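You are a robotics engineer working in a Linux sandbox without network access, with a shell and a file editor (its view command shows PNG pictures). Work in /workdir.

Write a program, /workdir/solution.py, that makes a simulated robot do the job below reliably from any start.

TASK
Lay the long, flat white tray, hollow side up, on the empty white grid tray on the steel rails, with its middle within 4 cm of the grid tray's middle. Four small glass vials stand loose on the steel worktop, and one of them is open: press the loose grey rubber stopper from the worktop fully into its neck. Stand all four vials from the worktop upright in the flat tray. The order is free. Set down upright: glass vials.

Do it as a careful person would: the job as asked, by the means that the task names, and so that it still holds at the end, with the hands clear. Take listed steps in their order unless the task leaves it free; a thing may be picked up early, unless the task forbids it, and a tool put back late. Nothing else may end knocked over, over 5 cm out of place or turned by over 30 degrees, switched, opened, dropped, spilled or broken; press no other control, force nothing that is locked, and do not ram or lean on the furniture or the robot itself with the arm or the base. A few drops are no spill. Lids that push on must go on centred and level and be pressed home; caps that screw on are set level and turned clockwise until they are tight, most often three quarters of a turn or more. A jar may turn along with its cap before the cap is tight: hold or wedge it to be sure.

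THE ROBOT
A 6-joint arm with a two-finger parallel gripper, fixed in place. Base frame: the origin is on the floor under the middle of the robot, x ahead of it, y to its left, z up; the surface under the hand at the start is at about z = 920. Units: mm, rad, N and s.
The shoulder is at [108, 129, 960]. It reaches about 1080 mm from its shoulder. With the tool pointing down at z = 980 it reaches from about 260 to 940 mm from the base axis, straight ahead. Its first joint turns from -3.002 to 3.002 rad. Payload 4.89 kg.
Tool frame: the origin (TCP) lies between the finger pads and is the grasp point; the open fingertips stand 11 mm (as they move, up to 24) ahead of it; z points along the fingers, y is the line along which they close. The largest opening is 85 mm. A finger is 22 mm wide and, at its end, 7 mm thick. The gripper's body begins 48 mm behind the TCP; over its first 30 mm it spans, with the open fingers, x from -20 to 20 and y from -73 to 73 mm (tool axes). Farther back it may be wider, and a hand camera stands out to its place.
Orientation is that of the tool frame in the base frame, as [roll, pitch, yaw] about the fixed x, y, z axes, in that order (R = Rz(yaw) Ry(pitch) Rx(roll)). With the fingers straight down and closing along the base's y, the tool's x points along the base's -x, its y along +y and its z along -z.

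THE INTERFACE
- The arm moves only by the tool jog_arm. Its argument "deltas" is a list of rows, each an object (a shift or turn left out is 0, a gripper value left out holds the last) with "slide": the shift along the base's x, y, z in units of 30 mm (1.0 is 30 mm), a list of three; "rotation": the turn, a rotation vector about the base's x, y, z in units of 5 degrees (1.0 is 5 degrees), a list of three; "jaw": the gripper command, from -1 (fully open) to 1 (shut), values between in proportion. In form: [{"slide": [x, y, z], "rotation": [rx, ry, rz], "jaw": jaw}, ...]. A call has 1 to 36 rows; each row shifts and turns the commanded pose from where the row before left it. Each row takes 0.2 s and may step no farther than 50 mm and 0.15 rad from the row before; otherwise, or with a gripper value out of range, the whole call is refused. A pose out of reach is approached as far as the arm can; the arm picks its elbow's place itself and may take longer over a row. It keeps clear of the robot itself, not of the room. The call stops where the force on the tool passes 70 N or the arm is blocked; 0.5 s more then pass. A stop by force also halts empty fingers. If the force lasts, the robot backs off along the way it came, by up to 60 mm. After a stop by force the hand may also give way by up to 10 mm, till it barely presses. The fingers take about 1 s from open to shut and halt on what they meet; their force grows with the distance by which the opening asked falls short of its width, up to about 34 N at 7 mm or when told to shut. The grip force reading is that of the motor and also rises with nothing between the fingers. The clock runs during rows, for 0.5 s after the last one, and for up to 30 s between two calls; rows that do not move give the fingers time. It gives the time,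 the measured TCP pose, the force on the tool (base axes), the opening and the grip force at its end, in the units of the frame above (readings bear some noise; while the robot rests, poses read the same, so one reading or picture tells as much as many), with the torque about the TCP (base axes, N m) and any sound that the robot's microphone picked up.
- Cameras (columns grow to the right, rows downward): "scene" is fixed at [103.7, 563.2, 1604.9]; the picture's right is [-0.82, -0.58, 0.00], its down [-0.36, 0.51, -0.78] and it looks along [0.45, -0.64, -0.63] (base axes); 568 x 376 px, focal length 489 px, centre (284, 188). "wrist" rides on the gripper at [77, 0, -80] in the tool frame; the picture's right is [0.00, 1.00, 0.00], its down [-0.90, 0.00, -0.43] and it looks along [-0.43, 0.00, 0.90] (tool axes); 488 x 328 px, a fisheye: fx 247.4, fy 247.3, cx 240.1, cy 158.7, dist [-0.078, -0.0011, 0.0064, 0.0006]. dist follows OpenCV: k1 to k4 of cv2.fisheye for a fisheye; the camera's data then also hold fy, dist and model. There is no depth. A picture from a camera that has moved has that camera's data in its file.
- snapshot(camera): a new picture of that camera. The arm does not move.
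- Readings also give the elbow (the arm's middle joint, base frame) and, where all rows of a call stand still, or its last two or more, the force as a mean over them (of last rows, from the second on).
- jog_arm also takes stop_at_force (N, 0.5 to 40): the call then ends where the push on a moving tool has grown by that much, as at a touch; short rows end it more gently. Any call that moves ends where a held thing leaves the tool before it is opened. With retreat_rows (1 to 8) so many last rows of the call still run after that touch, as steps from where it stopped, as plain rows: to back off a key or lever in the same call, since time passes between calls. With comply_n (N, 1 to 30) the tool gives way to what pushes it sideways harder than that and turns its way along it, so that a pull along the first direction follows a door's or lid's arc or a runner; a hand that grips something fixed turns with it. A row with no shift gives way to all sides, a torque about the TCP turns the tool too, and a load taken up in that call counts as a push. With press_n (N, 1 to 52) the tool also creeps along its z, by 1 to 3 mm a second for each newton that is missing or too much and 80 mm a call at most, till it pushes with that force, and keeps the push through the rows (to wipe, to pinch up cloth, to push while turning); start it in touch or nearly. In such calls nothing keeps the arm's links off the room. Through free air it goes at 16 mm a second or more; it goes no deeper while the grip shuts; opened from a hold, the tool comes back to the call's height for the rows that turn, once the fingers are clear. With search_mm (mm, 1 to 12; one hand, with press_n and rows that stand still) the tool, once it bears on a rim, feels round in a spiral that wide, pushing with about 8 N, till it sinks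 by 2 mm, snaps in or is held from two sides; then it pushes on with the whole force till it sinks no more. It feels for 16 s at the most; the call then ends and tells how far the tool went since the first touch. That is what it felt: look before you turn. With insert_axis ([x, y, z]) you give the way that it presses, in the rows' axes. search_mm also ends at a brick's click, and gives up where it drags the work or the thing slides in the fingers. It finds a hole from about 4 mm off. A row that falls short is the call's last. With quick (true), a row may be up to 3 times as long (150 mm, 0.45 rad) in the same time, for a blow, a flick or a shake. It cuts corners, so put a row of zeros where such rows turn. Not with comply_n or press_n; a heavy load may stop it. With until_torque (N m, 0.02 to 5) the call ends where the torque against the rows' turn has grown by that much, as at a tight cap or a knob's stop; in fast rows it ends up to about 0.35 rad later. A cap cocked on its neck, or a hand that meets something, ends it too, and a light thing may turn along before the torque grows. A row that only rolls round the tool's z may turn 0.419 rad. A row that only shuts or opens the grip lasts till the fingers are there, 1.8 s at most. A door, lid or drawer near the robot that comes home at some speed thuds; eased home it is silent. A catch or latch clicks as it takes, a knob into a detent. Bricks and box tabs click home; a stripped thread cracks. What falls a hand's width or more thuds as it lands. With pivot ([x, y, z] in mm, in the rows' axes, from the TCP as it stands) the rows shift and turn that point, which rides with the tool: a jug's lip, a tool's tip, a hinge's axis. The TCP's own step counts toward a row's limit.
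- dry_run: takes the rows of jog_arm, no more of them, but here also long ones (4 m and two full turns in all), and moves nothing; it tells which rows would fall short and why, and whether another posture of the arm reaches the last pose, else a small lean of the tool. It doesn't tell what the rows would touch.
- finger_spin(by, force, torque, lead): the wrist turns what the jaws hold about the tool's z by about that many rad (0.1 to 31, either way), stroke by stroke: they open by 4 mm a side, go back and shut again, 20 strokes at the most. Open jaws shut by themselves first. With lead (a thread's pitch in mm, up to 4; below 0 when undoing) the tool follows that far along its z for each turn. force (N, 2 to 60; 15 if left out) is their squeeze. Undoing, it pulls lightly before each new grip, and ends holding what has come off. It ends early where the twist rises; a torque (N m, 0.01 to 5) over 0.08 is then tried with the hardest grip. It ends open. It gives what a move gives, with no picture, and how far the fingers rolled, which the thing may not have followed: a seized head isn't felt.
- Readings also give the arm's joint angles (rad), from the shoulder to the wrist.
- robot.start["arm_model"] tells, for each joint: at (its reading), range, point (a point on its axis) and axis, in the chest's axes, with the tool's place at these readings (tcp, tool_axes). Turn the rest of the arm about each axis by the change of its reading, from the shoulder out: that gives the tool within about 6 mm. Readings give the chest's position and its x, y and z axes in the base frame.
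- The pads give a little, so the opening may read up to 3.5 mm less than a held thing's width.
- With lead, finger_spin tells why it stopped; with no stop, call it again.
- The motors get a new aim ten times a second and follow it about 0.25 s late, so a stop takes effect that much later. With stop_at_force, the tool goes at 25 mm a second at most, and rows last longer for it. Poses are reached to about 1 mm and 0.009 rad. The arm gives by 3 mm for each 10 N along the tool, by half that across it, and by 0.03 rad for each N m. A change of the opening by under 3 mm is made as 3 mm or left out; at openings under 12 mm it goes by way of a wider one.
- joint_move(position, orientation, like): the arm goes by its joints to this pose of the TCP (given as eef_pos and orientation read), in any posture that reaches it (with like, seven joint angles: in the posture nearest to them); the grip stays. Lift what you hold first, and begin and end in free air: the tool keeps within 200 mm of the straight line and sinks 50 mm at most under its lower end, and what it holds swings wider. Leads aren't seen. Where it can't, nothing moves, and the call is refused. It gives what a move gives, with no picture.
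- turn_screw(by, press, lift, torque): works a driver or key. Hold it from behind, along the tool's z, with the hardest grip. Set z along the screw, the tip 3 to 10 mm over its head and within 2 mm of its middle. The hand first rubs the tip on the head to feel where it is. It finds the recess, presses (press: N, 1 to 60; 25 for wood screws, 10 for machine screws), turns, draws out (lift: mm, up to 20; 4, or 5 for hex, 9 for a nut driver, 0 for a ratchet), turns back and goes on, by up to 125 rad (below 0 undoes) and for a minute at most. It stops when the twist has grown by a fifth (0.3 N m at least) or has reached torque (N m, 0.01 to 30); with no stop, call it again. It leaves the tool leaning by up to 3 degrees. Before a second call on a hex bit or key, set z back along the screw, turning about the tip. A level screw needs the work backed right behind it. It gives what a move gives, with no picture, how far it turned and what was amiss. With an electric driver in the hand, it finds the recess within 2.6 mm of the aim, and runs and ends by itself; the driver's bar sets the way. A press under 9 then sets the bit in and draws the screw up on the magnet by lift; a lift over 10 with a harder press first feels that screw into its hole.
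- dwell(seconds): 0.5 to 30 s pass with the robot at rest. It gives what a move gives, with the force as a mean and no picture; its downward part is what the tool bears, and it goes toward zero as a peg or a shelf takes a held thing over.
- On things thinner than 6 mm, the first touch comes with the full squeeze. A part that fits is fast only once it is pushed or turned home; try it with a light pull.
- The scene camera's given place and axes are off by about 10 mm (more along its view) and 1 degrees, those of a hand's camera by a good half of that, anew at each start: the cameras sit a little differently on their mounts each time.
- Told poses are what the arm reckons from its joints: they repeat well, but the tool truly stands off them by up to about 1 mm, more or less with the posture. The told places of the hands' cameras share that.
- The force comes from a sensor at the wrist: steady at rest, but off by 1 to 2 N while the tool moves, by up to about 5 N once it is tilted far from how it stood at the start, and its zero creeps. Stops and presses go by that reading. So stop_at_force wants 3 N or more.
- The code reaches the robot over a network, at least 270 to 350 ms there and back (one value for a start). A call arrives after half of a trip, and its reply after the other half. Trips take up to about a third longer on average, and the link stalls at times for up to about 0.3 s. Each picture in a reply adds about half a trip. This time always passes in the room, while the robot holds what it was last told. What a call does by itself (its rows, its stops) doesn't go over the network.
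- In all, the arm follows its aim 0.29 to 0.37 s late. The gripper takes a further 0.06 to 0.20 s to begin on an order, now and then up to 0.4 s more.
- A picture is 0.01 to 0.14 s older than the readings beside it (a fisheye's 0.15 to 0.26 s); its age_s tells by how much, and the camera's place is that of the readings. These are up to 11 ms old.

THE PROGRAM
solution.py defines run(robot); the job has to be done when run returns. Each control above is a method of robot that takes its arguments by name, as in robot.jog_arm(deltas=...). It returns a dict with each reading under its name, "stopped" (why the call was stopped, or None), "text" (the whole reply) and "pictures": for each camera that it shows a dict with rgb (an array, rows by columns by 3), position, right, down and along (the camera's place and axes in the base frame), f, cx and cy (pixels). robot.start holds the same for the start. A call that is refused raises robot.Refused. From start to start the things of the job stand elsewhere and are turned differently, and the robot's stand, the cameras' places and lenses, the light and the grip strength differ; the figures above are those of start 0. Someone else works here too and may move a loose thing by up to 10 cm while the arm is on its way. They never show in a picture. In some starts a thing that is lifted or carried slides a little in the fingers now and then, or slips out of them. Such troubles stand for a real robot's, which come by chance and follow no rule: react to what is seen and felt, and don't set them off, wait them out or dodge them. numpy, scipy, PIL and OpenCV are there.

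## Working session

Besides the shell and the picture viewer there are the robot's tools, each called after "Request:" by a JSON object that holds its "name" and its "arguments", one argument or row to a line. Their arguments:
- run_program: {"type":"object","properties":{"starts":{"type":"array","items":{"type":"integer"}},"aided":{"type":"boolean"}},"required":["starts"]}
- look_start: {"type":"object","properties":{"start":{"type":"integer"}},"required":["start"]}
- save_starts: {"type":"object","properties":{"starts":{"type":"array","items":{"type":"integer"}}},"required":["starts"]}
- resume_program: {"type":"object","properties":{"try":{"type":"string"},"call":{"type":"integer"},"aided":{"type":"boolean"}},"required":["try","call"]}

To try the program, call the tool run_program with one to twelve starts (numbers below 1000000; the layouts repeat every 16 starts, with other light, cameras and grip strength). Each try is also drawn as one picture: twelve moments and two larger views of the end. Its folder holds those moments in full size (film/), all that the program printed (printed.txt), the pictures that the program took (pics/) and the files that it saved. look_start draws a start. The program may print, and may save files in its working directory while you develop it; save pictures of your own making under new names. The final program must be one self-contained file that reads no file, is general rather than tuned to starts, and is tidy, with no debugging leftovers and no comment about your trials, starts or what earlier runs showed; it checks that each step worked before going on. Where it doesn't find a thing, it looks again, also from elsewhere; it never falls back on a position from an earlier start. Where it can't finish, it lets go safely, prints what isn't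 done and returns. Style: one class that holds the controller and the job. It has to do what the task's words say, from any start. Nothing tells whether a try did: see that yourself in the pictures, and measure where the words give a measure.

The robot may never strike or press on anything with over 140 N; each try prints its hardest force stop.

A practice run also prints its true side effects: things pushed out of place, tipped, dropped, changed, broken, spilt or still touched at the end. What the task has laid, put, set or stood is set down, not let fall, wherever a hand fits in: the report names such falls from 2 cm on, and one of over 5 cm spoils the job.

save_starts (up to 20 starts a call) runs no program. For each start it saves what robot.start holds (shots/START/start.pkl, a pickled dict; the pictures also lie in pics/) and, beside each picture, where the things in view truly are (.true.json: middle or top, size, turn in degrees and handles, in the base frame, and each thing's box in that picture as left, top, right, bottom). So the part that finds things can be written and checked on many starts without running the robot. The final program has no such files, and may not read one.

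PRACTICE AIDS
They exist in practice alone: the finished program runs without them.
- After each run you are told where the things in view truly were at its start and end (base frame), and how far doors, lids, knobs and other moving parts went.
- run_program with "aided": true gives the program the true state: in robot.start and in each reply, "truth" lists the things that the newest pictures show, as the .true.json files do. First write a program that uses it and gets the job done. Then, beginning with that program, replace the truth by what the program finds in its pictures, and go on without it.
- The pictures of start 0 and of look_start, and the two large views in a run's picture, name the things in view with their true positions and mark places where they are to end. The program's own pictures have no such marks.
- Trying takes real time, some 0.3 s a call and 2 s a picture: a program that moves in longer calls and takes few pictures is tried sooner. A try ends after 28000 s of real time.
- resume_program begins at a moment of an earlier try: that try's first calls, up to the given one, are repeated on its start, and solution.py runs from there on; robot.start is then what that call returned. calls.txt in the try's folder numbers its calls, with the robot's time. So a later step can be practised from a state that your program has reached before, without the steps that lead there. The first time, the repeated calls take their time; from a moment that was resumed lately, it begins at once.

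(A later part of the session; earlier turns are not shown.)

```bash
cd /workdir && sed -n 420,765p dev/main.py
```

```text
        """A stopper is evenly darker than its surroundings; an open neck has a bright lip."""
        ring, z = unit(np.arange(16) * np.pi / 8), vial.floor + VIAL_HEIGHT + 2
        votes = 0.0
        for view in views:
            top = self.sample(view, vial.xy + np.multiply.outer((2, 5, 7), ring), z)
            around = self.sample(view, vial.xy + 20 * ring, z)
            if np.isfinite(top).all() and np.isfinite(around).any() and distance(self.eye(view)[:2], vial.xy) < 240:
                dark, bright = np.percentile(top, (10, 90))
                votes += (np.nanmedian(around) - bright) - (bright - dark) + 0.05
        return votes > 0

    # ------------------------------------------------------------------ flat things

    def match(self, views, drawing, z, centre, half, step, headings):
        """The place and heading at which a white thing's drawing fits the views best."""
        local = lattice((0, 0), 184, step)
        margin = len(local) // 2
        spots = lattice(centre, np.add(half, margin * step), step)
        maps = [self.sample(view, spots, z) for view in views]
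        weights = np.array([np.isfinite(m) / (1 + (distance(spots, e[:2]) / (e[2] - z)) ** 2) ** 2
                            for m, e in zip(maps, map(self.eye, views))])
        details = np.array([np.tanh(fine_detail(m, step) / 0.04) for m in maps])
        detail = np.float32((details * weights).sum(0) / (weights.sum(0) + 0.1))
        dull = np.fmin.reduce(maps)
        white = np.nan_to_num(np.clip(1 + 2 * (dull - np.nanpercentile(dull, 99)), 0, 1), nan=0.5)
        fits = []
        for heading in headings:
            body, marks, emphasis = drawing(in_frame(local, 0, heading))
            pattern = fine_detail(np.float32(np.where(body, ~marks, 0.6)), step) * emphasis
            scores = (cv2.matchTemplate(detail, np.float32(pattern / np.abs(pattern).sum()), cv2.TM_CCORR)
                      * cv2.matchTemplate(np.float32(white), np.float32(body / body.sum()), cv2.TM_CCORR))
            row, column = best_index(scores)
            fits.append(SimpleNamespace(xy=spots[row + margin, column + margin], heading=heading,
                                        score=scores[row, column]))
        return max(fits, key=lambda fit: fit.score)

    def find_tray(self, views, floor, centre, half):
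        z = floor + TRAY_HEIGHT - 5
        rough = self.match(views, tray_drawing, z, centre, half, 2.0, np.radians(np.arange(-90, 90, 1.5)))
        tray = self.match(views, tray_drawing, z, rough.xy, 6, 1.0,
                          rough.heading + np.radians(np.arange(-2, 2.1, 0.5)))
        tray.floor = floor
        return tray if tray.score > 0.09 else None

    def find_grid(self, views, centre, half):
        grid = self.match(views, grid_drawing, self.table + GRID_HEIGHT, centre, half, 2.0,
                          np.radians(np.arange(-20, 21, 2)))
        return grid if grid.score > 0.09 else None

    # ------------------------------------------------------------------ looking round

    def survey(self):
        """Photograph the worktop along two lanes, from other places each time."""
        shift = np.array([(0, 0), (35, 60), (-30, -50)][self.surveys % 3])
        stations = np.clip(np.linspace(-470, 500, 6) + shift[1], -500, 510)
        if self.tcp[1] > 0:
            stations = stations[::-1]
        route = [(450 + shift[0], y) for y in stations] + [(670 + shift[0], y) for y in stations[::-1]]
        turned = [] if self.surveys else [self.look(np.add(BENCH[0], offset), height, np.radians(degrees))
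                                          for *offset, height, degrees in TURNED_VIEWS]
        self.rise(self.table + SURVEY_HEIGHT)
        self.views = [self.look(xy, SURVEY_HEIGHT, 0.0) for xy in route]
        if turned:
            self.calibrate(turned + self.views)
        self.surveys += 1
        self.stale = False
        self.read_survey()

    def read_survey(self):
        """Note the tray, the grid tray, and the vials and stoppers on the worktop."""
        spots = lattice(*BENCH, 2.5)
        dull = ndimage.median_filter(np.nan_to_num(self.dullest(self.views, spots, self.table)), 11)
        steel = np.median(dull[(np.abs(spots - BENCH[0]) < (80, 400)).all(-1)])
        worktop = ndimage.binary_opening(dull > steel - 0.35, np.ones((25, 25)))
        worktop = ndimage.binary_erosion(ndimage.binary_closing(worktop, np.ones((15, 15))), iterations=3)
        self.grid = self.find_grid(self.views, (840, 0), (160, 500)) or self.grid
        if self.grid:
            worktop &= spots[..., 0] < self.grid.xy[0] - GRID_HALF[0] - 20
        if not self.tray_laid():
            self.tray = self.find_tray(self.views, self.table, (540, 0), (240, 600))
        self.vials = self.detect(self.views, VIAL, spots[worktop], self.table, 0.38)
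        for vial in self.vials:
            vial.stoppered = self.is_stoppered(self.views, vial)
            worktop &= distance(spots, vial.xy) > 22
        self.stoppers = [] if self.stoppered or self.held else self.detect(
            self.views, STOPPER, spots[worktop], self.table, 0.6)

    def refresh(self):
        if self.stale:
            self.survey()

    def inspect(self, thing, shape, opening, least):
        """Look closely at a thing from where it is to be gripped; None if it isn't there."""
        yaw = self.free_yaw(thing.xy, opening)
        views = [self.look(thing.xy, LOOK_HEIGHT + thing.floor - self.table, yaw)]
        seen = self.locate(views, shape, thing.xy, thing.floor, 14)
        if seen.score < least + 0.2:
            views.append(self.look_down_on(thing.xy, yaw))
            seen = self.locate(views, shape, thing.xy, thing.floor, 14)
        if seen.score < least:
            return None
        thing.xy, thing.yaw, thing.views = seen.xy, yaw, views
        return thing

    def look_down_on(self, xy, yaw):
        """A picture with the camera right over xy."""
        yaw = np.clip(yaw, -0.5, 0.5)
        return self.look(xy + (CAMERA_SETBACK - 7) * unit(yaw), LOOK_HEIGHT, yaw)

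    def next_vial(self, stoppered):
        """A vial on the worktop, checked closely; the survey is repeated if things have moved."""
        for _ in range(3):
            self.refresh()
            for vial in sorted(self.vials, key=lambda v: (v.stoppered != stoppered, v.score < 0.55,
                                                          distance(v.xy, self.tcp[:2]))):
                if self.inspect(vial, VIAL, 45.0, 0.4):
                    vial.stoppered = self.is_stoppered(vial.views, vial)
                    if vial.stoppered == stoppered:
                        return vial
                else:
                    self.vials = [other for other in self.vials if other is not vial]
                    if vial.score > 0.55:
                        break
            self.stale = True
        raise RuntimeError(f"no {'stoppered' if stoppered else 'open'} vial was found")

    def hover(self, thing, shape, name, height, opening):
        """Bring the opened fingertips just over a thing, and see that it is still there."""
        self.set_jaws(opening)
        self.align(thing.xy, thing.floor + height + TIP_REACH + 12, thing.yaw)
        if self.locate([self.picture()], shape, thing.xy, thing.floor, 2).score < 0.3:
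            raise RuntimeError(f"the {name} isn't where it was seen")

    # ------------------------------------------------------------------ the stopper

    def stopper_vial(self):
        self.refresh()
        if not self.stoppers:
            raise RuntimeError("the loose stopper wasn't found")
        self.next_vial(stoppered=False)
        self.pick_stopper()
        vial = self.next_vial(stoppered=False)
        self.insert_stopper(vial)
        self.press_stopper(vial)

    def pick_stopper(self):
        stopper = self.stoppers and self.inspect(self.stoppers[0], STOPPER, 32.0, 0.45)
        if not stopper:
            raise RuntimeError("the stopper isn't where it was seen")
        xy, yaw = stopper.xy, stopper.yaw
        self.hover(stopper, STOPPER, "stopper", STOPPER_HEIGHT, 34.0)
        touched = self.lower(xy, self.table + TIP_REACH - 8, yaw, speed=15.0)
        table = self.tcp[2] - TIP_REACH + 0.5
        if not touched or abs(table - self.table) > 5:
            raise RuntimeError("the fingers didn't come down beside the stopper")
        self.mount[:3] += (table - self.table) * self.views[0].axes[2]
        self.table = table
        self.align(xy, table + TIP_REACH + STOPPER_GRIP, yaw)
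        self.grip("stopper", STOPPER_WIDTH, table)
        self.stoppers = []

    def stopper_offset(self):
        """Where the held stopper's middle lies from the TCP, by the edges that the fingers leave free."""
        view = self.picture()
        view.light = view.whole
        offsets = lattice((0, 0), 6, 0.15)
        sides = self.evidence([view], STOPPER, self.tcp[:2] + offsets, self.tcp[2] - self.held.hang, 1.2, 0.4)
        return offsets[best_index(ndimage.uniform_filter(sides[..., 2:].sum(-1), 5))]

    def insert_stopper(self, vial):
        """Lower the held stopper's plug into the vial's neck and let go."""
        yaw, mouth = vial.yaw, self.table + VIAL_HEIGHT
        views = vial.views + ([self.look_down_on(vial.xy, yaw)] if len(vial.views) < 2 else [])
        for nudge in ((0, 0), (1.5, 0), (-1.5, 0), (0, 1.5), (0, -1.5)):
            seen = self.locate(views, VIAL, vial.xy, self.table, 8)
            if seen.score < 0.4:
                raise RuntimeError("the open vial isn't where it was seen")
            vial.xy = seen.xy
            self.carry(vial.xy, mouth + 25, yaw)
            xy = vial.xy + nudge - self.stopper_offset()
            on_lip = mouth + self.held.hang
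            self.align(xy, on_lip + 5, yaw)
            if not self.lower(xy, on_lip - 11, yaw, speed=10.0):
                raise RuntimeError("the stopper met no vial")
            if self.tcp[2] < on_lip - 1.6:
                self.let_go()
                return
            views = [self.look_down_on(vial.xy, yaw)]
        raise RuntimeError("the stopper didn't enter the neck")

    def press_stopper(self, vial):
        """Press the stopper home with shut fingertips; it snaps in and then sits lower."""
        if not self.inspect(vial, VIAL, 0.0, 0.45) or not self.is_stoppered(vial.views, vial):
            raise RuntimeError("the stopper didn't stay in the neck")
        seated = self.table + VIAL_HEIGHT + FLANGE + TIP_REACH
        self.set_jaws(0.0)
        for force in (35.0, 42.0, 50.0):
            self.align(vial.xy, seated + 12, vial.yaw)
            if not self.lower(vial.xy, seated - 4, vial.yaw, speed=12.0):
                raise RuntimeError("the fingertips missed the stopper")
            self.jog([{}] * 15, press_n=force)
            snapped, low = "snap" in str(self.reading.get("heard")), self.tcp[2] < seated + 0.3
            self.move(self.tcp[:2], self.tcp[2] + 45, vial.yaw, speed=60.0)
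            if snapped or (low and force > 35):
                self.stoppered = True
                return
        raise RuntimeError("the stopper didn't go home")

    # ------------------------------------------------------------------ the tray

    def tray_laid(self):
        return bool(self.tray and self.grid and self.tray.floor > self.table + GRID_HEIGHT / 2
                    and distance(self.tray.xy, self.grid.xy) < 32)

    def lay_tray(self):
        self.refresh()
        if not self.tray or not self.grid:
            raise RuntimeError(f"the {'grid tray' if self.tray else 'flat tray'} wasn't found")
        if self.tray_laid():
            return
        side = self.pick_tray()
        yaw = self.grid.heading
        self.carry(self.tcp[:2], self.table + CARRY_HEIGHT, None, speed=50.0)
        xy = self.grid.xy + side * TRAY_WALL_MIDDLE * unit(yaw + np.pi / 2)
        xy *= min(1, ARM_REACH / distance(xy, 0))
        self.carry(xy, self.table + CARRY_HEIGHT, yaw, speed=120.0)
        self.carry(xy, self.table + GRID_HEIGHT + 18, yaw, speed=50.0)
        self.set_down(xy, self.table + GRID_HEIGHT, yaw)
        self.view_grid()
        if not self.tray_laid():
            raise RuntimeError("the flat tray isn't in the middle of the grid tray")

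    def pick_tray(self):
        """Pinch the middle of a long wall; gives which: 1 for the tool's left, -1 for its right."""
        tray = self.tray
        for _ in range(3):
            across = wrap(tray.heading + np.pi / 2, np.pi)
            views = [self.look(tray.xy, LOOK_HEIGHT + 40, yaw) for yaw in (across, wrap(tray.heading, np.pi))]
            before, tray = tray, self.find_tray(views, tray.floor, tray.xy, 120)
            if not tray:
                raise RuntimeError("the flat tray isn't where it was seen")
            if distance(before.xy, tray.xy) < 15:
                break
        self.tray, yaw = tray, wrap(tray.heading, np.pi)
        walls = {side: tray.xy + side * TRAY_WALL_MIDDLE * unit(yaw + np.pi / 2) for side in (1, -1)}
        side = max(walls, key=lambda s: min(self.clearance(walls[s], yaw, 44.0, mind_tray=False), 25)
                   - s * np.sign(self.grid.xy[1]))
        xy, floor = walls[side], tray.floor + TRAY_FLOOR + TIP_REACH
        self.set_jaws(44.0)
        self.move(xy, self.table + LOOK_HEIGHT - 30, yaw)
        self.align(xy, floor + 30, yaw)
        if not self.lower(xy, floor - 8, yaw, speed=18.0) or self.tcp[2] > floor + 2:
            raise RuntimeError("the fingers didn't come down astride the tray's wall")
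        self.move(xy, self.tcp[2] + 2 + TRAY_GRIP - TRAY_FLOOR, yaw)
        self.grip("flat tray", TRAY_WALL + 2, tray.floor)
        return side

    def view_grid(self):
        """Look at the grid tray and note where it and the flat tray on it lie."""
        views = [self.look(self.grid.xy + shift, LOOK_HEIGHT + 60, yaw)
                 for shift, yaw in (((-60, 0), 0.0), ((-70, -20), -0.9))]
        self.grid = self.find_grid(views, self.grid.xy, 110) or self.grid
        self.tray = self.find_tray(views, self.table + GRID_HEIGHT, self.grid.xy, 110)
        return views

    # ------------------------------------------------------------------ the vials

    def vials_in_tray(self):
        views = self.view_grid()
        if not self.tray_laid():
            raise RuntimeError("the flat tray isn't in the middle of the grid tray")
        spots = lattice(self.tray.xy, 140, 2.0)
        well = (np.abs(in_frame(spots, self.tray.xy, self.tray.heading)) < (128, 16)).all(-1)
        found = self.detect(views, VIAL, spots[well], self.tray.floor + TRAY_FLOOR, 0.45)
        return [vial for vial in found if self.is_stoppered(views, vial)]

    def stand_vials(self):
        standing = self.vials_in_tray()
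        while len(standing) < VIAL_COUNT:
            slot = self.free_slot(standing)
            self.pick_vial(self.next_vial(stoppered=True))
            floor, yaw = self.tray.floor + TRAY_FLOOR, wrap(self.tray.heading, np.pi)
            self.carry(self.tcp[:2], self.table + CARRY_HEIGHT, None, speed=60.0)
            self.carry(slot, self.table + CARRY_HEIGHT, yaw)
            self.set_down(slot, floor, yaw)
            before, standing = standing, self.vials_in_tray()
            if len(standing) <= len(before):
                raise RuntimeError("a vial isn't standing in the tray")

    def free_slot(self, standing):
        """The farthest free place on the tray's middle line, so that no vial passes over another."""
        axis = unit(wrap(self.tray.heading, np.pi))
        first = np.clip(ARM_REACH - distance(self.tray.xy, 0), 3 * SLOT_PITCH - SLOT_LIMIT, 1.5 * SLOT_PITCH)
        for along in np.arange(first, -SLOT_LIMIT - 5, -1.0):
            slot = self.tray.xy + along * axis
            if all(distance(slot, vial.xy) > SLOT_PITCH - 2 for vial in standing):
                return slot
        raise RuntimeError("there is no room in the tray")

    def pick_vial(self, vial):
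        z = vial.floor + VIAL_GRIP + TIP_REACH
        self.hover(vial, VIAL, "vial", VIAL_HEIGHT, 45.0)
        if self.lower(vial.xy, z, vial.yaw):
            raise RuntimeError("something stopped the fingers over a vial")
        self.grip("vial", VIAL_WIDTH, vial.floor)
        self.vials = [other for other in self.vials if other is not vial]

    # ------------------------------------------------------------------ the job

    def recover(self):
        """Put back what is held and lift the hand clear."""
        try:
            if self.held:
                source, yaw = self.held.source, self.held.yaw
                self.rise(self.table + CARRY_HEIGHT + self.held.hang)
                self.carry(source, self.table + CARRY_HEIGHT, yaw)
                self.lower(source, self.table + self.held.hang - 6, yaw)
                self.let_go()
            self.rise(self.table + LOOK_HEIGHT)
        except (RuntimeError, self.robot.Refused) as trouble:
            print(f"While clearing the hand: {trouble}.")
        self.stale = True

    def attempt(self, step, tries):
        for _ in range(tries):
            try:
                step()
                return True
            except (RuntimeError, self.robot.Refused) as trouble:
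                print(f"Trouble: {trouble}.")
                self.recover()
        return False

    def run(self):
        undone = []
        if not self.attempt(self.stopper_vial, 5):
            undone.append("the stopper isn't in the open vial")
        if not self.attempt(self.lay_tray, 5):
            undone.append("the flat tray isn't on the grid tray, and the vials aren't in it")
        elif not self.attempt(self.stand_vials, 6):
            undone.append("not all vials stand in the flat tray")
        print("Not done: " + "; ".join(undone) + "." if undone else "Done.")


def run(robot):
    VialJob(robot).run()
```

```bash
cd /workdir && cat dev/trace.py; echo ------; cat dev/ev3.py; echo ------; cat dev/off.py; echo -----; cat dev/lids.py; echo ----; cat dev/pics.py; echo ---; cat dev/mont.py; echo ---; ls runs | tail -30; nproc
```

```text
# ---- development tracing (not part of the final program)
def _trace():
    import builtins, functools
    global _OUT
    out = _OUT = open("trace.txt", "w", buffering=1)
    def fmt(x):
        if isinstance(x, SimpleNamespace):
            return "{" + " ".join(f"{k}={fmt(v)}" for k, v in vars(x).items() if k in ("xy", "score", "heading", "stoppered", "floor", "yaw", "tilt")) + "}"
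        if isinstance(x, (list, tuple)):
            return "[" + " ".join(fmt(v) for v in x) + "]"
        if isinstance(x, np.ndarray):
            return str(np.round(x, 2).tolist()) if x.size < 9 else "arr"
        if isinstance(x, (float, np.floating)):
            return f"{x:.2f}"
        return str(x)
    count = [0]
    def wrap_method(name):
        f = getattr(VialJob, name, None)
        if f is None:
            return
        @functools.wraps(f)
        def g(self, *a, **k):
            try:
                r = f(self, *a, **k)
            finally:
                if name == "jog":
                    count[0] += 1
                    l = self.reading
                    out.write(f"  #{count[0]} t{l['time']:.0f} {l['eef_pos']} att{np.round(np.degrees(self.attitude)).tolist()} F{l['wrist_force']} M{l['moment']} w{l['gripper_width']} g{l['grip_force']} {k or ''} {(l['stopped'] or '')[:90]} {l.get('heard', '')}\n")
            if name == "picture":
                count[0] += 1
                out.write(f"  #{count[0]} picture\n")
            elif name == "read_survey":
                out.write(f"SURVEY vials {fmt(self.vials)} stoppers {fmt(self.stoppers)} tray {fmt(self.tray)} grid {fmt(self.grid)}\n")
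            elif name == "calibrate":
                out.write(f"MOUNT {fmt(self.mount[:3])} {fmt(np.degrees(self.mount[3:]))} table {self.table:.1f}\n")
            elif name != "jog":
                out.write(f"{name} -> {fmt(r)}\n")
            return r
        setattr(VialJob, name, g)
    for n in ("jog picture read_survey calibrate inspect next_vial stopper_offset locate_ find_tray find_grid vials_in_tray free_slot "
              "pick_tray pick_stopper pick_vial insert_stopper press_stopper lay_tray grip set_down recover "
              "held_vial_pose held_stopper_pose lying_vials stopper_posture raise_vial turn_stopper").split():
        wrap_method(n)
    old = builtins.print
    def p(*a, **k):
        old(*a, **k); old("PRINT", *a, file=out)
    builtins.print = p
_trace()

_locate = VialJob.locate
def _loc(self, views, shape, xy, floor, within):
    r = _locate(self, views, shape, xy, floor, within)
    if within != 3:
        _OUT.write(f"    locate n{len(views)} w{within} d{np.round(r.xy - xy, 1).tolist()} s{r.score:.2f}\n")
    return r
VialJob.locate = _loc
------
from lids import *
np.set_printoptions(suppress=True,precision=2,linewidth=200)
for run in sorted(glob.glob('runs/00[78]_*')+['runs/010_start23']):
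    m=mount_of(run)
    if m is None: continue
    job=newjob(); job.mount=m; P=pics(run); cv=close_views(run)
    ks=sorted(P)[:12] if '010' not in run else sorted(P)[7:19]
    job.views=[view_of(job,P[k]) for k in ks]; job.read_survey()
    print(run,[f"{v.score:.2f}{'S' if v.stoppered else 'o'}" for v in job.vials],[f"{v.score:.2f}" for v in job.stoppers],end=' | ')
    for xy,ks in cv[:7]:
        for k in ks:
            v=view_of(job,P[k]); r=job.locate([v],VIAL,xy,920.,5); print(f"{r.score:.2f}{'S' if job.is_stoppered([v],r) else 'o'+str(np.round(r.xy-xy,1))}",end=' ')
    print()
------
"""offline access to a run's pictures through the real program's methods"""
import sys,re,importlib,numpy as np
sys.path.insert(0,'/workdir/dev')
from types import SimpleNamespace as NS
from pics import pics
import main
def view_of(job,lens,width=85.,held=None):
    job.robot=NS(snapshot=lambda camera:{'pictures':{'wrist':lens}})
    job.reading={'gripper_width':width}; job.held=held
    return main.VialJob.picture(job)
def newjob(cls=None):
    return (cls or main.VialJob)(NS(start={'gripper_width':85.}))
def load(run,n=None,cls=None):
    job=newjob(cls); P=pics(run); ks=sorted(P)[:n]
    return job,{k:view_of(job,P[k]) for k in ks}
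def mount_of(run):
    for l in open(run+'/trace.txt'):
        if l.startswith('MOUNT'):
            a=[eval(x) for x in re.findall(r'\[[^\]]*\]',l)]
            return np.r_[a[0],np.radians(a[1])]
-----
from off import *
from main import *
from mont import mont
import glob
OPEN={0:None,17:(420,-92),18:(623,445),20:(449,350),21:(722,433),22:(591,605),23:(681,-90),24:(605,301),25:(574,26),3:(545.6,286.2)}
def close_views(run):
    """(vial xy, [picture numbers]) for each inspect of a vial"""
    out=[];ks=[]
    for l in open(run+'/trace.txt'):
        m=re.match(r'  #(\d+) picture',l)
        if m: ks.append(int(m[1]))
        elif l.startswith('inspect -> {') and 'shade' in l:
            xy=np.array(eval(re.search(r'xy=(\[.*?\])',l)[1])); out.append((xy,ks[-2:] if len(ks)<=2 else ks[-1:])); ks=[]
        elif not l.startswith('  #'): ks=[]
    return out
if __name__=='__main__':
  ims=[]
  for run in sorted(glob.glob('runs/00[78]_*')):
    m=mount_of(run)
    if m is None: continue
    job=newjob(); job.mount=m; P=pics(run); n=0; seen=[]
    for xy,ks in close_views(run):
        for k in ks:
            if n>=10: break
            v=view_of(job,P[k]); c=np.int32(job.project(v,at_height(xy,945.)))
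            im=cv2.resize(P[k]['rgb'][c[1]-32:c[1]+32,c[0]-28:c[0]+28,::-1],None,fx=2.5,fy=2.5,interpolation=cv2.INTER_CUBIC)
            cv2.putText(im,f"{run[14:]} {job.lid_shade([v],NS(xy=xy,floor=920.)):.2f}",(2,12),0,0.45,(0,0,255)); ims.append(im); n+=1
    ims+=[np.zeros_like(ims[0])]*(10-n)
  mont(ims,10,'/tmp/m.png')
----
import glob,json,cv2,numpy as np,re
def pics(run):
    """list of (call number, lens dict) for the snapshots of a run"""
    fs=sorted(glob.glob(f'{run}/pics/*_wrist.png'),key=lambda f:int(re.findall(r'(\d+)_wrist',f)[0]))[1:]
    calls=[int(l.split()[0]) for l in open(f'{run}/calls.txt') if 'snapshot' in l]
    out={}
    for c,f in zip(calls,fs):
        l=json.load(open(f[:-3]+'json')); l['rgb']=cv2.imread(f)[:,:,::-1].copy(); l['file']=f
        for k in ('position','right','down','along'): l[k]=np.array(l[k])
        out[c]=l
    assert len(calls)==len(fs),(len(calls),len(fs))
    return out
---
import sys,pickle,cv2,numpy as np
def mont(ims,cols,out,scale=1):
    ims=[cv2.resize(i,None,fx=scale,fy=scale,interpolation=cv2.INTER_CUBIC) if scale!=1 else i for i in ims]
    h=max(i.shape[0] for i in ims); w=max(i.shape[1] for i in ims)
    ims=[np.pad(i if i.ndim==3 else np.dstack([i]*3),((0,h-i.shape[0]),(0,w-i.shape[1]),(0,0))) for i in ims]
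    while len(ims)%cols: ims.append(np.zeros_like(ims[0]))
    cv2.imwrite(out,np.vstack([np.hstack(ims[k:k+cols]) for k in range(0,len(ims),cols)]))
if __name__=='__main__':
    L=pickle.load(open(sys.argv[1],'rb'))
    mont([np.ascontiguousarray(l['pic']['rgb'][:,:,::-1]) for l in L],3,'/tmp/m.png')
---
005_start6
005_start7
005_start8
006_start0
006_start11
006_start12
006_start15
006_start2
006_start6
006_start7
006_start9
007_start0
007_start3
008_start17
008_start18
008_start20
008_start21
008_start22
008_start23
008_start24
008_start25
009_start17
009_start21
010_start17
010_start21
010_start23
011_start17
011_start21
012_start17
012_start21
2
```

```bash
cd /workdir && sed -i 's/self.vials = self.detect(self.views, VIAL, spots\[worktop\], self.table, 0.38)/self.vials = self.detect(self.views, VIAL, spots[worktop], self.table, 0.45)/' dev/main.py && cat dev/main.py dev/trace.py > solution.py && python -c "import ast;ast.parse(open('solution.py').read())"
```

```text
(no output)
```

Request:
{"name": "run_program", "arguments": {
  "starts": [10,13,14,27,28,31,37,39]
}}

```text
start 10: the program ran to its end; ended at 402 s after 186 calls; force stops 0; side effects: none; picture: runs/013_start10/film.png
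truly, at the start (base frame, mm): flat white tray middle [457.0, -163.0, 929.0], turned 170.0 degrees; central grid tray top top [816.0, -176.0, 948.0], turned -90.0 degrees; glass vial middle [503.0, 213.0, 944.0], turned 115.0 degrees; flat tray well top [457.0, -163.0, 925.0], turned 170.0 degrees; stoppered vial middle [550.0, -285.0, 944.0], turned -90.0 degrees; stoppered vial middle [430.0, -295.0, 944.0], turned -90.0 degrees; stoppered vial middle [530.0, 325.0, 944.0], turned -90.0 degrees; rubber stopper middle [430.0, -295.0, 966.0], turned -90.0 degrees; rubber stopper middle [550.0, -285.0, 966.0], turned -90.0 degrees; steel dish middle [380.0, -595.0, 929.0], turned -90.0 degrees
truly, at the end (base frame, mm): flat white tray middle [818.0, -176.0, 957.0], turned 180.0 degrees; central grid tray top top [817.0, -176.0, 948.0], turned -90.0 degrees; glass vial middle [763.0, -177.0, 977.0], turned 68.0 degrees; flat tray well top [818.0, -176.0, 953.0], turned 180.0 degrees; stoppered vial middle [873.0, -176.0, 977.0], turned -40.0 degrees; stoppered vial middle [836.0, -177.0, 977.0], turned -23.0 degrees; stoppered vial middle [799.0, -177.0, 977.0], turned -150.0 degrees; rubber stopper middle [763.0, -177.0, 999.0], turned -131.0 degrees; rubber stopper middle [799.0, -177.0, 999.0], turned -150.0 degrees; rubber stopper middle [836.0, -177.0, 999.0], turned -23.0 degrees; rubber stopper middle [873.0, -176.0, 999.0], turned -40.0 degrees; central grid tray middle [817.0, -176.0, 934.0], turned -90.0 degrees
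truly, parts that move: lane stop peg slides from 0 (shut) to 25 (open) mm: 0 at the start, 0 to 0 on the way, 0 at the end; infeed switch turns from 0 (shut) to 60 (open) degrees: 0 at the start, 0 to 0 on the way, 0 at the end; main switch turns from 0 (shut) to 60 (open) degrees: 60 at the start, 60 to 60 on the way, 60 at the end; outfeed switch turns from 0 (shut) to 60 (open) degrees: 0 at the start, 0 to 0 on the way, 0 at the end; turntable switch turns from 0 (shut) to 60 (open) degrees: 0 at the start, 0 to 0 on the way, 0 at the end; fill button slides from 0 (shut) to 4 (open) mm: -0 at the start, -0 to -0 on the way, -0 at the end; reset button slides from 0 (shut) to 4 (open) mm: -0 at the start, -0 to -0 on the way, -0 at the end; doser plunger slides from 0 (shut) to 20 (open) mm: -0 at the start, -0 to -0 on the way, -0 at the end
Done.

start 13: the program ran to its end; ended at 425 s after 186 calls; force stops 0; side effects: none; picture: runs/013_start13/film.png
truly, at the start (base frame, mm): flat white tray middle [475.0, -21.0, 929.0], turned -174.0 degrees; central grid tray top top [816.0, -126.0, 948.0], turned -90.0 degrees; glass vial middle [523.0, 223.0, 944.0], turned 39.0 degrees; flat tray well top [475.0, -21.0, 925.0], turned -174.0 degrees; stoppered vial middle [550.0, -207.0, 944.0], turned -90.0 degrees; stoppered vial middle [430.0, -217.0, 944.0], turned -90.0 degrees; stoppered vial middle [530.0, 403.0, 944.0], turned -90.0 degrees; rubber stopper middle [550.0, -207.0, 966.0], turned -90.0 degrees; rubber stopper middle [430.0, -217.0, 966.0], turned -90.0 degrees; central grid tray middle [816.0, -126.0, 934.0], turned -90.0 degrees; rubber stopper middle [420.0, 200.0, 925.0], turned -90.0 degrees
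truly, at the end (base frame, mm): flat white tray middle [817.0, -126.0, 957.0], turned -180.0 degrees; central grid tray top top [816.0, -126.0, 948.0], turned -90.0 degrees; glass vial middle [765.0, -125.0, 977.0], turned -11.0 degrees; flat tray well top [817.0, -126.0, 953.0], turned -180.0 degrees; stoppered vial middle [874.0, -125.0, 977.0], turned -50.0 degrees; stoppered vial middle [837.0, -125.0, 977.0], turned -40.0 degrees; stoppered vial middle [801.0, -125.0, 977.0], turned -159.0 degrees; rubber stopper middle [765.0, -125.0, 999.0], turned -136.0 degrees; rubber stopper middle [801.0, -125.0, 999.0], turned -159.0 degrees; rubber stopper middle [837.0, -125.0, 999.0], turned -40.0 degrees; rubber stopper middle [874.0, -125.0, 999.0], turned -50.0 degrees; central grid tray middle [816.0, -126.0, 934.0], turned -90.0 degrees
truly, parts that move: lane stop peg slides from 0 (shut) to 25 (open) mm: 0 at the start, 0 to 0 on the way, 0 at the end; infeed switch turns from 0 (shut) to 60 (open) degrees: 0 at the start, 0 to 0 on the way, 0 at the end; main switch turns from 0 (shut) to 60 (open) degrees: 60 at the start, 60 to 60 on the way, 60 at the end; outfeed switch turns from 0 (shut) to 60 (open) degrees: 0 at the start, 0 to 0 on the way, 0 at the end; turntable switch turns from 0 (shut) to 60 (open) degrees: 0 at the start, 0 to 0 on the way, 0 at the end; fill button slides from 0 (shut) to 4 (open) mm: -0 at the start, -0 to -0 on the way, -0 at the end; reset button slides from 0 (shut) to 4 (open) mm: -0 at the start, -0 to -0 on the way, -0 at the end; doser plunger slides from 0 (shut) to 20 (open) mm: -0 at the start, -0 to -0 on the way, -0 at the end
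Done.

start 14: the program ran to its end; ended at 495 s after 221 calls; force stops 0; side effects: none; picture: runs/013_start14/film.png
truly, at the start (base frame, mm): flat white tray middle [490.0, -117.0, 929.0], turned 174.0 degrees; central grid tray top top [866.0, -126.0, 948.0], turned -90.0 degrees; glass vial middle [400.0, 28.0, 944.0], turned -112.0 degrees; flat tray well top [490.0, -117.0, 925.0], turned 174.0 degrees; stoppered vial middle [600.0, -471.0, 944.0], turned -90.0 degrees; stoppered vial middle [480.0, -481.0, 944.0], turned -90.0 degrees; stoppered vial middle [580.0, 139.0, 944.0], turned -90.0 degrees; rubber stopper middle [580.0, 139.0, 966.0], turned -90.0 degrees; rubber stopper middle [470.0, 200.0, 925.0], turned -90.0 degrees
truly, at the end (base frame, mm): flat white tray middle [866.0, -127.0, 957.0], turned 180.0 degrees; central grid tray top top [866.0, -126.0, 948.0], turned -90.0 degrees; glass vial middle [831.0, -127.0, 977.0], turned -122.0 degrees; flat tray well top [866.0, -127.0, 953.0], turned 180.0 degrees; stoppered vial middle [868.0, -128.0, 977.0], turned -10.0 degrees; stoppered vial middle [794.0, -128.0, 977.0], turned 13.0 degrees; stoppered vial middle [906.0, -128.0, 977.0], turned -119.0 degrees; rubber stopper middle [794.0, -128.0, 999.0], turned 13.0 degrees; rubber stopper middle [831.0, -127.0, 999.0], turned -138.0 degrees; rubber stopper middle [868.0, -128.0, 999.0], turned -10.0 degrees; rubber stopper middle [906.0, -128.0, 999.0], turned -119.0 degrees; central grid tray middle [866.0, -126.0, 934.0], turned -90.0 degrees
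truly, parts that move: lane stop peg slides from 0 (shut) to 25 (open) mm: 0 at the start, 0 to 0 on the way, 0 at the end; infeed switch turns from 0 (shut) to 60 (open) degrees: 0 at the start, 0 to 0 on the way, 0 at the end; main switch turns from 0 (shut) to 60 (open) degrees: 60 at the start, 60 to 60 on the way, 60 at the end; outfeed switch turns from 0 (shut) to 60 (open) degrees: 0 at the start, 0 to 0 on the way, 0 at the end; fill button slides from 0 (shut) to 4 (open) mm: -0 at the start, -0 to -0 on the way, -0 at the end; turntable switch turns from 0 (shut) to 60 (open) degrees: 0 at the start, 0 to 0 on the way, 0 at the end; reset button slides from 0 (shut) to 4 (open) mm: -0 at the start, -0 to -0 on the way, -0 at the end; doser plunger slides from 0 (shut) to 20 (open) mm: -0 at the start, -0 to -0 on the way, -0 at the end
Trouble: the flat tray slipped out of the fingers.
Done.

start 27: the program ran to its end; ended at 384 s after 200 calls; force stops 0; side effects: none; picture: runs/013_start27/film.png
truly, at the start (base frame, mm): flat white tray middle [506.0, -126.0, 929.0], turned 157.0 degrees; central grid tray top top [816.0, -176.0, 948.0], turned -90.0 degrees; glass vial middle [599.0, 25.0, 944.0], turned 97.0 degrees; flat tray well top [506.0, -126.0, 925.0], turned 157.0 degrees; stoppered vial middle [550.0, -318.0, 944.0], turned -90.0 degrees; stoppered vial middle [430.0, -328.0, 944.0], turned -90.0 degrees; stoppered vial middle [530.0, 292.0, 944.0], turned -90.0 degrees; rubber stopper middle [420.0, 150.0, 925.0], turned -90.0 degrees; rubber stopper middle [530.0, 292.0, 966.0], turned -90.0 degrees
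truly, at the end (base frame, mm): flat white tray middle [788.0, -102.0, 957.0], turned -180.0 degrees; central grid tray top top [816.0, -176.0, 948.0], turned -90.0 degrees; glass vial middle [599.0, 25.0, 944.0], turned 97.0 degrees; flat tray well top [788.0, -102.0, 953.0], turned -180.0 degrees; stoppered vial middle [550.0, -318.0, 944.0], turned -90.0 degrees; stoppered vial middle [430.0, -328.0, 944.0], turned -90.0 degrees; stoppered vial middle [530.0, 292.0, 944.0], turned -90.0 degrees; rubber stopper middle [550.0, -318.0, 966.0], turned -90.0 degrees; main switch middle [602.0, -675.0, 991.0], turned to 60.0 degrees (shut 0.0, open 60.0); central grid tray middle [816.0, -176.0, 934.0], turned -90.0 degrees; rubber stopper middle [430.0, -328.0, 966.0], turned -90.0 degrees; infeed switch middle [528.0, -675.0, 991.0], turned to 0.0 degrees (shut 0.0, open 60.0); fill button middle [602.0, -760.0, 988.0], slid to -0.0 (shut 0.0, open 4.0); outfeed switch middle [528.0, -760.0, 991.0], turned to 0.0 degrees (shut 0.0, open 60.0)
truly, parts that move: lane stop peg slides from 0 (shut) to 25 (open) mm: 0 at the start, 0 to 0 on the way, 0 at the end; digital scale tare button slides from 0 (shut) to 2 (open) mm: -0 at the start, -0 to -0 on the way, -0 at the end; doser plunger slides from 0 (shut) to 20 (open) mm: -0 at the start, -0 to -0 on the way, -0 at the end; infeed switch turns from 0 (shut) to 60 (open) degrees: 0 at the start, 0 to 0 on the way, 0 at the end; main switch turns from 0 (shut) to 60 (open) degrees: 60 at the start, 60 to 60 on the way, 60 at the end; outfeed switch turns from 0 (shut) to 60 (open) degrees: 0 at the start, 0 to 0 on the way, 0 at the end; fill button slides from 0 (shut) to 4 (open) mm: -0 at the start, -0 to -0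 on the way, -0 at the end; turntable switch turns from 0 (shut) to 60 (open) degrees: 0 at the start, 0 to 0 on the way, 0 at the end
Trouble: the flat tray isn't in the middle of the grid tray.
Trouble: the flat tray wasn't found.
Trouble: the flat tray wasn't found.
Trouble: the flat tray wasn't found.
Trouble: the flat tray wasn't found.
Not done: the flat tray isn't on the grid tray, and the vials aren't in it.

start 28: the program ran to its end; ended at 666 s after 340 calls; force stops 0; side effects: none; picture: runs/013_start28/film.png
truly, at the start (base frame, mm): flat white tray middle [520.0, -307.0, 929.0], turned 170.0 degrees; central grid tray top top [866.0, -126.0, 948.0], turned -90.0 degrees; glass vial middle [641.0, -85.0, 944.0], turned 16.0 degrees; flat tray well top [520.0, -307.0, 925.0], turned 170.0 degrees; stoppered vial middle [600.0, -497.0, 944.0], turned -90.0 degrees; stoppered vial middle [480.0, -507.0, 944.0], turned -90.0 degrees; stoppered vial middle [580.0, 113.0, 944.0], turned -90.0 degrees; rubber stopper middle [480.0, -507.0, 966.0], turned -90.0 degrees; rubber stopper middle [600.0, -497.0, 966.0], turned -90.0 degrees; infeed switch middle [578.0, -625.0, 991.0], turned to 0.0 degrees (shut 0.0, open 60.0); outfeed switch middle [578.0, -710.0, 991.0], turned to 0.0 degrees (shut 0.0, open 60.0); main switch middle [652.0, -625.0, 991.0], turned to 60.0 degrees (shut 0.0, open 60.0); steel dish middle [430.0, -807.0, 929.0], turned -90.0 degrees; turntable switch middle [578.0, -794.0, 991.0], turned to 0.0 degrees (shut 0.0, open 60.0)
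truly, at the end (base frame, mm): flat white tray middle [868.0, -126.0, 957.0], turned 180.0 degrees; central grid tray top top [866.0, -126.0, 948.0], turned -90.0 degrees; glass vial middle [640.0, -86.0, 944.0], turned 16.0 degrees; flat tray well top [868.0, -126.0, 953.0], turned 180.0 degrees; stoppered vial middle [600.0, -497.0, 944.0], turned -90.0 degrees; stoppered vial middle [480.0, -507.0, 944.0], turned -90.0 degrees; stoppered vial middle [906.0, -125.0, 977.0], turned -110.0 degrees; rubber stopper middle [600.0, -497.0, 966.0], turned -90.0 degrees; infeed switch middle [578.0, -625.0, 991.0], turned to 0.0 degrees (shut 0.0, open 60.0); rubber stopper middle [480.0, -507.0, 966.0], turned -90.0 degrees; main switch middle [652.0, -625.0, 991.0], turned to 60.0 degrees (shut 0.0, open 60.0); outfeed switch middle [578.0, -710.0, 991.0], turned to 0.0 degrees (shut 0.0, open 60.0); fill button middle [652.0, -710.0, 988.0], slid to -0.0 (shut 0.0, open 4.0); turntable switch middle [578.0, -794.0, 991.0], turned to 0.0 degrees (shut 0.0, open 60.0); reset button middle [652.0, -794.0, 988.0], slid to -0.0 (shut 0.0, open 4.0); steel dish middle [430.0, -807.0, 929.0], turned -90.0 degrees
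truly, parts that move: infeed switch turns from 0 (shut) to 60 (open) degrees: 0 at the start, 0 to 0 on the way, 0 at the end; outfeed switch turns from 0 (shut) to 60 (open) degrees: 0 at the start, 0 to 0 on the way, 0 at the end; main switch turns from 0 (shut) to 60 (open) degrees: 60 at the start, 60 to 60 on the way, 60 at the end; turntable switch turns from 0 (shut) to 60 (open) degrees: 0 at the start, 0 to 0 on the way, 0 at the end; lane stop peg slides from 0 (shut) to 25 (open) mm: 0 at the start, 0 to 0 on the way, 0 at the end; reset button slides from 0 (shut) to 4 (open) mm: -0 at the start, -0 to -0 on the way, -0 at the end; doser plunger slides from 0 (shut) to 20 (open) mm: -0 at the start, -0 to -0 on the way, -0 at the end; fill button slides from 0 (shut) to 4 (open) mm: -0 at the start, -0 to -0 on the way, -0 at the end
Trouble: the vial isn't where it was seen.
Trouble: the vial isn't where it was seen.
Trouble: the vial isn't where it was seen.
Trouble: the vial isn't where it was seen.
Trouble: the vial isn't where it was seen.
Trouble: the vial isn't where it was seen.
Not done: not all vials stand in the flat tray.

start 31: the program ran to its end; ended at 402 s after 210 calls; force stops 0; side effects: none; picture: runs/013_start31/film.png
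truly, at the start (base frame, mm): flat white tray middle [630.0, 62.0, 929.0], turned -99.0 degrees; central grid tray top top [866.0, -126.0, 948.0], turned -90.0 degrees; glass vial middle [470.0, 251.0, 944.0], turned 173.0 degrees; flat tray well top [630.0, 62.0, 925.0], turned -99.0 degrees; stoppered vial middle [600.0, -204.0, 944.0], turned -90.0 degrees; stoppered vial middle [480.0, -214.0, 944.0], turned -90.0 degrees; stoppered vial middle [580.0, 406.0, 944.0], turned -90.0 degrees; rubber stopper middle [600.0, -204.0, 966.0], turned -90.0 degrees; rubber stopper middle [480.0, -214.0, 966.0], turned -90.0 degrees; rubber stopper middle [470.0, 200.0, 925.0], turned -90.0 degrees
truly, at the end (base frame, mm): flat white tray middle [883.0, -54.0, 957.0], turned -180.0 degrees; central grid tray top top [867.0, -126.0, 948.0], turned -90.0 degrees; glass vial middle [470.0, 251.0, 944.0], turned 172.0 degrees; flat tray well top [883.0, -54.0, 953.0], turned -180.0 degrees; stoppered vial middle [600.0, -204.0, 944.0], turned -90.0 degrees; stoppered vial middle [480.0, -214.0, 944.0], turned -90.0 degrees; stoppered vial middle [580.0, 406.0, 944.0], turned -90.0 degrees; main switch middle [652.0, -625.0, 991.0], turned to 60.0 degrees (shut 0.0, open 60.0); rubber stopper middle [600.0, -204.0, 966.0], turned -90.0 degrees; infeed switch middle [578.0, -625.0, 991.0], turned to 0.0 degrees (shut 0.0, open 60.0); fill button middle [652.0, -710.0, 988.0], slid to -0.0 (shut 0.0, open 4.0); rubber stopper middle [480.0, -214.0, 966.0], turned -90.0 degrees; outfeed switch middle [578.0, -710.0, 991.0], turned to 0.0 degrees (shut 0.0, open 60.0); steel dish middle [430.0, -514.0, 929.0], turned -90.0 degrees; central grid tray middle [867.0, -126.0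, 934.0], turned -90.0 degrees; reset button middle [652.0, -794.0, 988.0], slid to -0.0 (shut 0.0, open 4.0)
truly, parts that move: lane stop peg slides from 0 (shut) to 25 (open) mm: 0 at the start, 0 to 0 on the way, 0 at the end; infeed switch turns from 0 (shut) to 60 (open) degrees: 0 at the start, 0 to 0 on the way, 0 at the end; main switch turns from 0 (shut) to 60 (open) degrees: 60 at the start, 60 to 60 on the way, 60 at the end; outfeed switch turns from 0 (shut) to 60 (open) degrees: 0 at the start, 0 to 0 on the way, 0 at the end; fill button slides from 0 (shut) to 4 (open) mm: -0 at the start, -0 to -0 on the way, -0 at the end; turntable switch turns from 0 (shut) to 60 (open) degrees: 0 at the start, 0 to 0 on the way, 0 at the end; reset button slides from 0 (shut) to 4 (open) mm: -0 at the start, -0 to -0 on the way, -0 at the end; doser plunger slides from 0 (shut) to 20 (open) mm: -0 at the start, -0 to -0 on the way, -0 at the end
Trouble: the flat tray isn't in the middle of the grid tray.
Trouble: the flat tray wasn't found.
Trouble: the flat tray wasn't found.
Trouble: the flat tray wasn't found.
Trouble: the flat tray wasn't found.
Not done: the flat tray isn't on the grid tray, and the vials aren't in it.

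start 37: the program ran to its end; ended at 2182 s after 1089 calls; force stops 0; side effects: none; picture: runs/013_start37/film.png
truly, at the start (base frame, mm): flat white tray middle [523.0, 2.0, 929.0], turned -18.0 degrees; central grid tray top top [916.0, -176.0, 948.0], turned -90.0 degrees; glass vial middle [722.0, 433.0, 944.0], turned -52.0 degrees; flat tray well top [523.0, 2.0, 925.0], turned -18.0 degrees; stoppered vial middle [650.0, -301.0, 944.0], turned -90.0 degrees; stoppered vial middle [530.0, -311.0, 944.0], turned -90.0 degrees; stoppered vial middle [630.0, 309.0, 944.0], turned -90.0 degrees; rubber stopper middle [530.0, -311.0, 966.0], turned -90.0 degrees; rubber stopper middle [650.0, -301.0, 966.0], turned -90.0 degrees; steel dish middle [480.0, -611.0, 929.0], turned -90.0 degrees
truly, at the end (base frame, mm): flat white tray middle [906.0, -175.0, 957.0], turned 0.0 degrees; central grid tray top top [916.0, -176.0, 948.0], turned -90.0 degrees; glass vial middle [721.0, 434.0, 944.0], turned -52.0 degrees; flat tray well top [906.0, -175.0, 953.0], turned 0.0 degrees; stoppered vial middle [906.0, -174.0, 977.0], turned -40.0 degrees; stoppered vial middle [869.0, -176.0, 977.0], turned -29.0 degrees; stoppered vial middle [833.0, -175.0, 977.0], turned -151.0 degrees; lane stop peg middle [820.0, 305.0, 928.0], slid to 0.0 (shut 0.0, open 25.0); rubber stopper middle [520.0, 152.0, 925.0], turned -75.0 degrees; glass vial middle [1093.0, 393.0, 939.0], turned 24.0 degrees; glass vial middle [1093.0, 361.0, 939.0], turned 61.0 degrees; glass vial middle [1093.0, 328.0, 939.0], turned 98.0 degrees; glass vial middle [1093.0, 296.0, 939.0], turned 135.0 degrees; glass vial middle [1093.0, 263.0, 939.0], turned 172.0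 degrees; glass vial middle [1129.0, 393.0, 939.0], turned -114.0 degrees; glass vial middle [1129.0, 361.0, 939.0], turned -77.0 degrees
truly, parts that move: lane stop peg slides from 0 (shut) to 25 (open) mm: 0 at the start, 0 to 0 on the way, 0 at the end; infeed switch turns from 0 (shut) to 60 (open) degrees: 0 at the start, 0 to 0 on the way, 0 at the end; outfeed switch turns from 0 (shut) to 60 (open) degrees: 0 at the start, 0 to 0 on the way, 0 at the end; fill button slides from 0 (shut) to 4 (open) mm: -0 at the start, -0 to -0 on the way, -0 at the end; turntable switch turns from 0 (shut) to 60 (open) degrees: 0 at the start, 0 to 0 on the way, 0 at the end; doser plunger slides from 0 (shut) to 20 (open) mm: -0 at the start, -0 to -0 on the way, -0 at the end; digital scale tare button slides from 0 (shut) to 2 (open) mm: -0 at the start, -0 to -0 on the way, -0 at the end; main switch turns from 0 (shut) to 60 (open) degrees: 60 at the start, 60 to 60 on the way, 60 at the end
Trouble: the stopper didn't enter the neck.
Trouble: the stopper didn't enter the neck.
Trouble: the stopper didn't enter the neck.
Trouble: the stopper didn't enter the neck.
Trouble: the stopper didn't enter the neck.
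Trouble: no stoppered vial was found.
Trouble: no stoppered vial was found.
Trouble: no stoppered vial was found.
Trouble: no stoppered vial was found.
Trouble: no stoppered vial was found.
Trouble: no stoppered vial was found.
Not done: the stopper isn't in the open vial; not all vials stand in the flat tray.

start 39: the program ran to its end; ended at 617 s after 303 calls; force stops 0; side effects: none; picture: runs/013_start39/film.png
truly, at the start (base frame, mm): flat white tray middle [613.0, -311.0, 929.0], turned -176.0 degrees; central grid tray top top [916.0, -126.0, 948.0], turned -90.0 degrees; glass vial middle [681.0, -90.0, 944.0], turned 161.0 degrees; flat tray well top [613.0, -311.0, 925.0], turned -176.0 degrees; stoppered vial middle [650.0, -482.0, 944.0], turned -90.0 degrees; stoppered vial middle [530.0, -492.0, 944.0], turned -90.0 degrees; stoppered vial middle [630.0, 128.0, 944.0], turned -90.0 degrees; rubber stopper middle [630.0, 128.0, 966.0], turned -90.0 degrees; rubber stopper middle [530.0, -492.0, 966.0], turned -90.0 degrees; rubber stopper middle [650.0, -482.0, 966.0], turned -90.0 degrees; rubber stopper middle [520.0, 200.0, 925.0], turned -90.0 degrees; central grid tray middle [916.0, -126.0, 934.0], turned -90.0 degrees
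truly, at the end (base frame, mm): flat white tray middle [911.0, -126.0, 957.0], turned 180.0 degrees; central grid tray top top [916.0, -126.0, 948.0], turned -90.0 degrees; glass vial middle [837.0, -126.0, 977.0], turned -179.0 degrees; flat tray well top [911.0, -126.0, 953.0], turned 180.0 degrees; stoppered vial middle [799.0, -126.0, 977.0], turned -23.0 degrees; stoppered vial middle [873.0, -126.0, 977.0], turned 6.0 degrees; stoppered vial middle [911.0, -125.0, 977.0], turned -113.0 degrees; rubber stopper middle [837.0, -126.0, 999.0], turned -130.0 degrees; rubber stopper middle [873.0, -126.0, 999.0], turned 6.0 degrees; rubber stopper middle [799.0, -126.0, 999.0], turned -23.0 degrees; rubber stopper middle [911.0, -125.0, 999.0], turned -113.0 degrees; central grid tray middle [916.0, -126.0, 934.0], turned -90.0 degrees
truly, parts that move: lane stop peg slides from 0 (shut) to 25 (open) mm: 0 at the start, 0 to 0 on the way, 0 at the end; infeed switch turns from 0 (shut) to 60 (open) degrees: 0 at the start, 0 to 0 on the way, 0 at the end; main switch turns from 0 (shut) to 60 (open) degrees: 60 at the start, 60 to 60 on the way, 60 at the end; outfeed switch turns from 0 (shut) to 60 (open) degrees: 0 at the start, 0 to 0 on the way, 0 at the end; turntable switch turns from 0 (shut) to 60 (open) degrees: 0 at the start, 0 to 0 on the way, 0 at the end; reset button slides from 0 (shut) to 4 (open) mm: -0 at the start, -0 to -0 on the way, -0 at the end; doser plunger slides from 0 (shut) to 20 (open) mm: -0 at the start, -0 to -0 on the way, -0 at the end; fill button slides from 0 (shut) to 4 (open) mm: -0 at the start, -0 to -0 on the way, -0 at the end
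Trouble: the vial isn't where it was seen.
Trouble: the vial isn't where it was seen.
Trouble: the vial isn't where it was seen.
Done.
```

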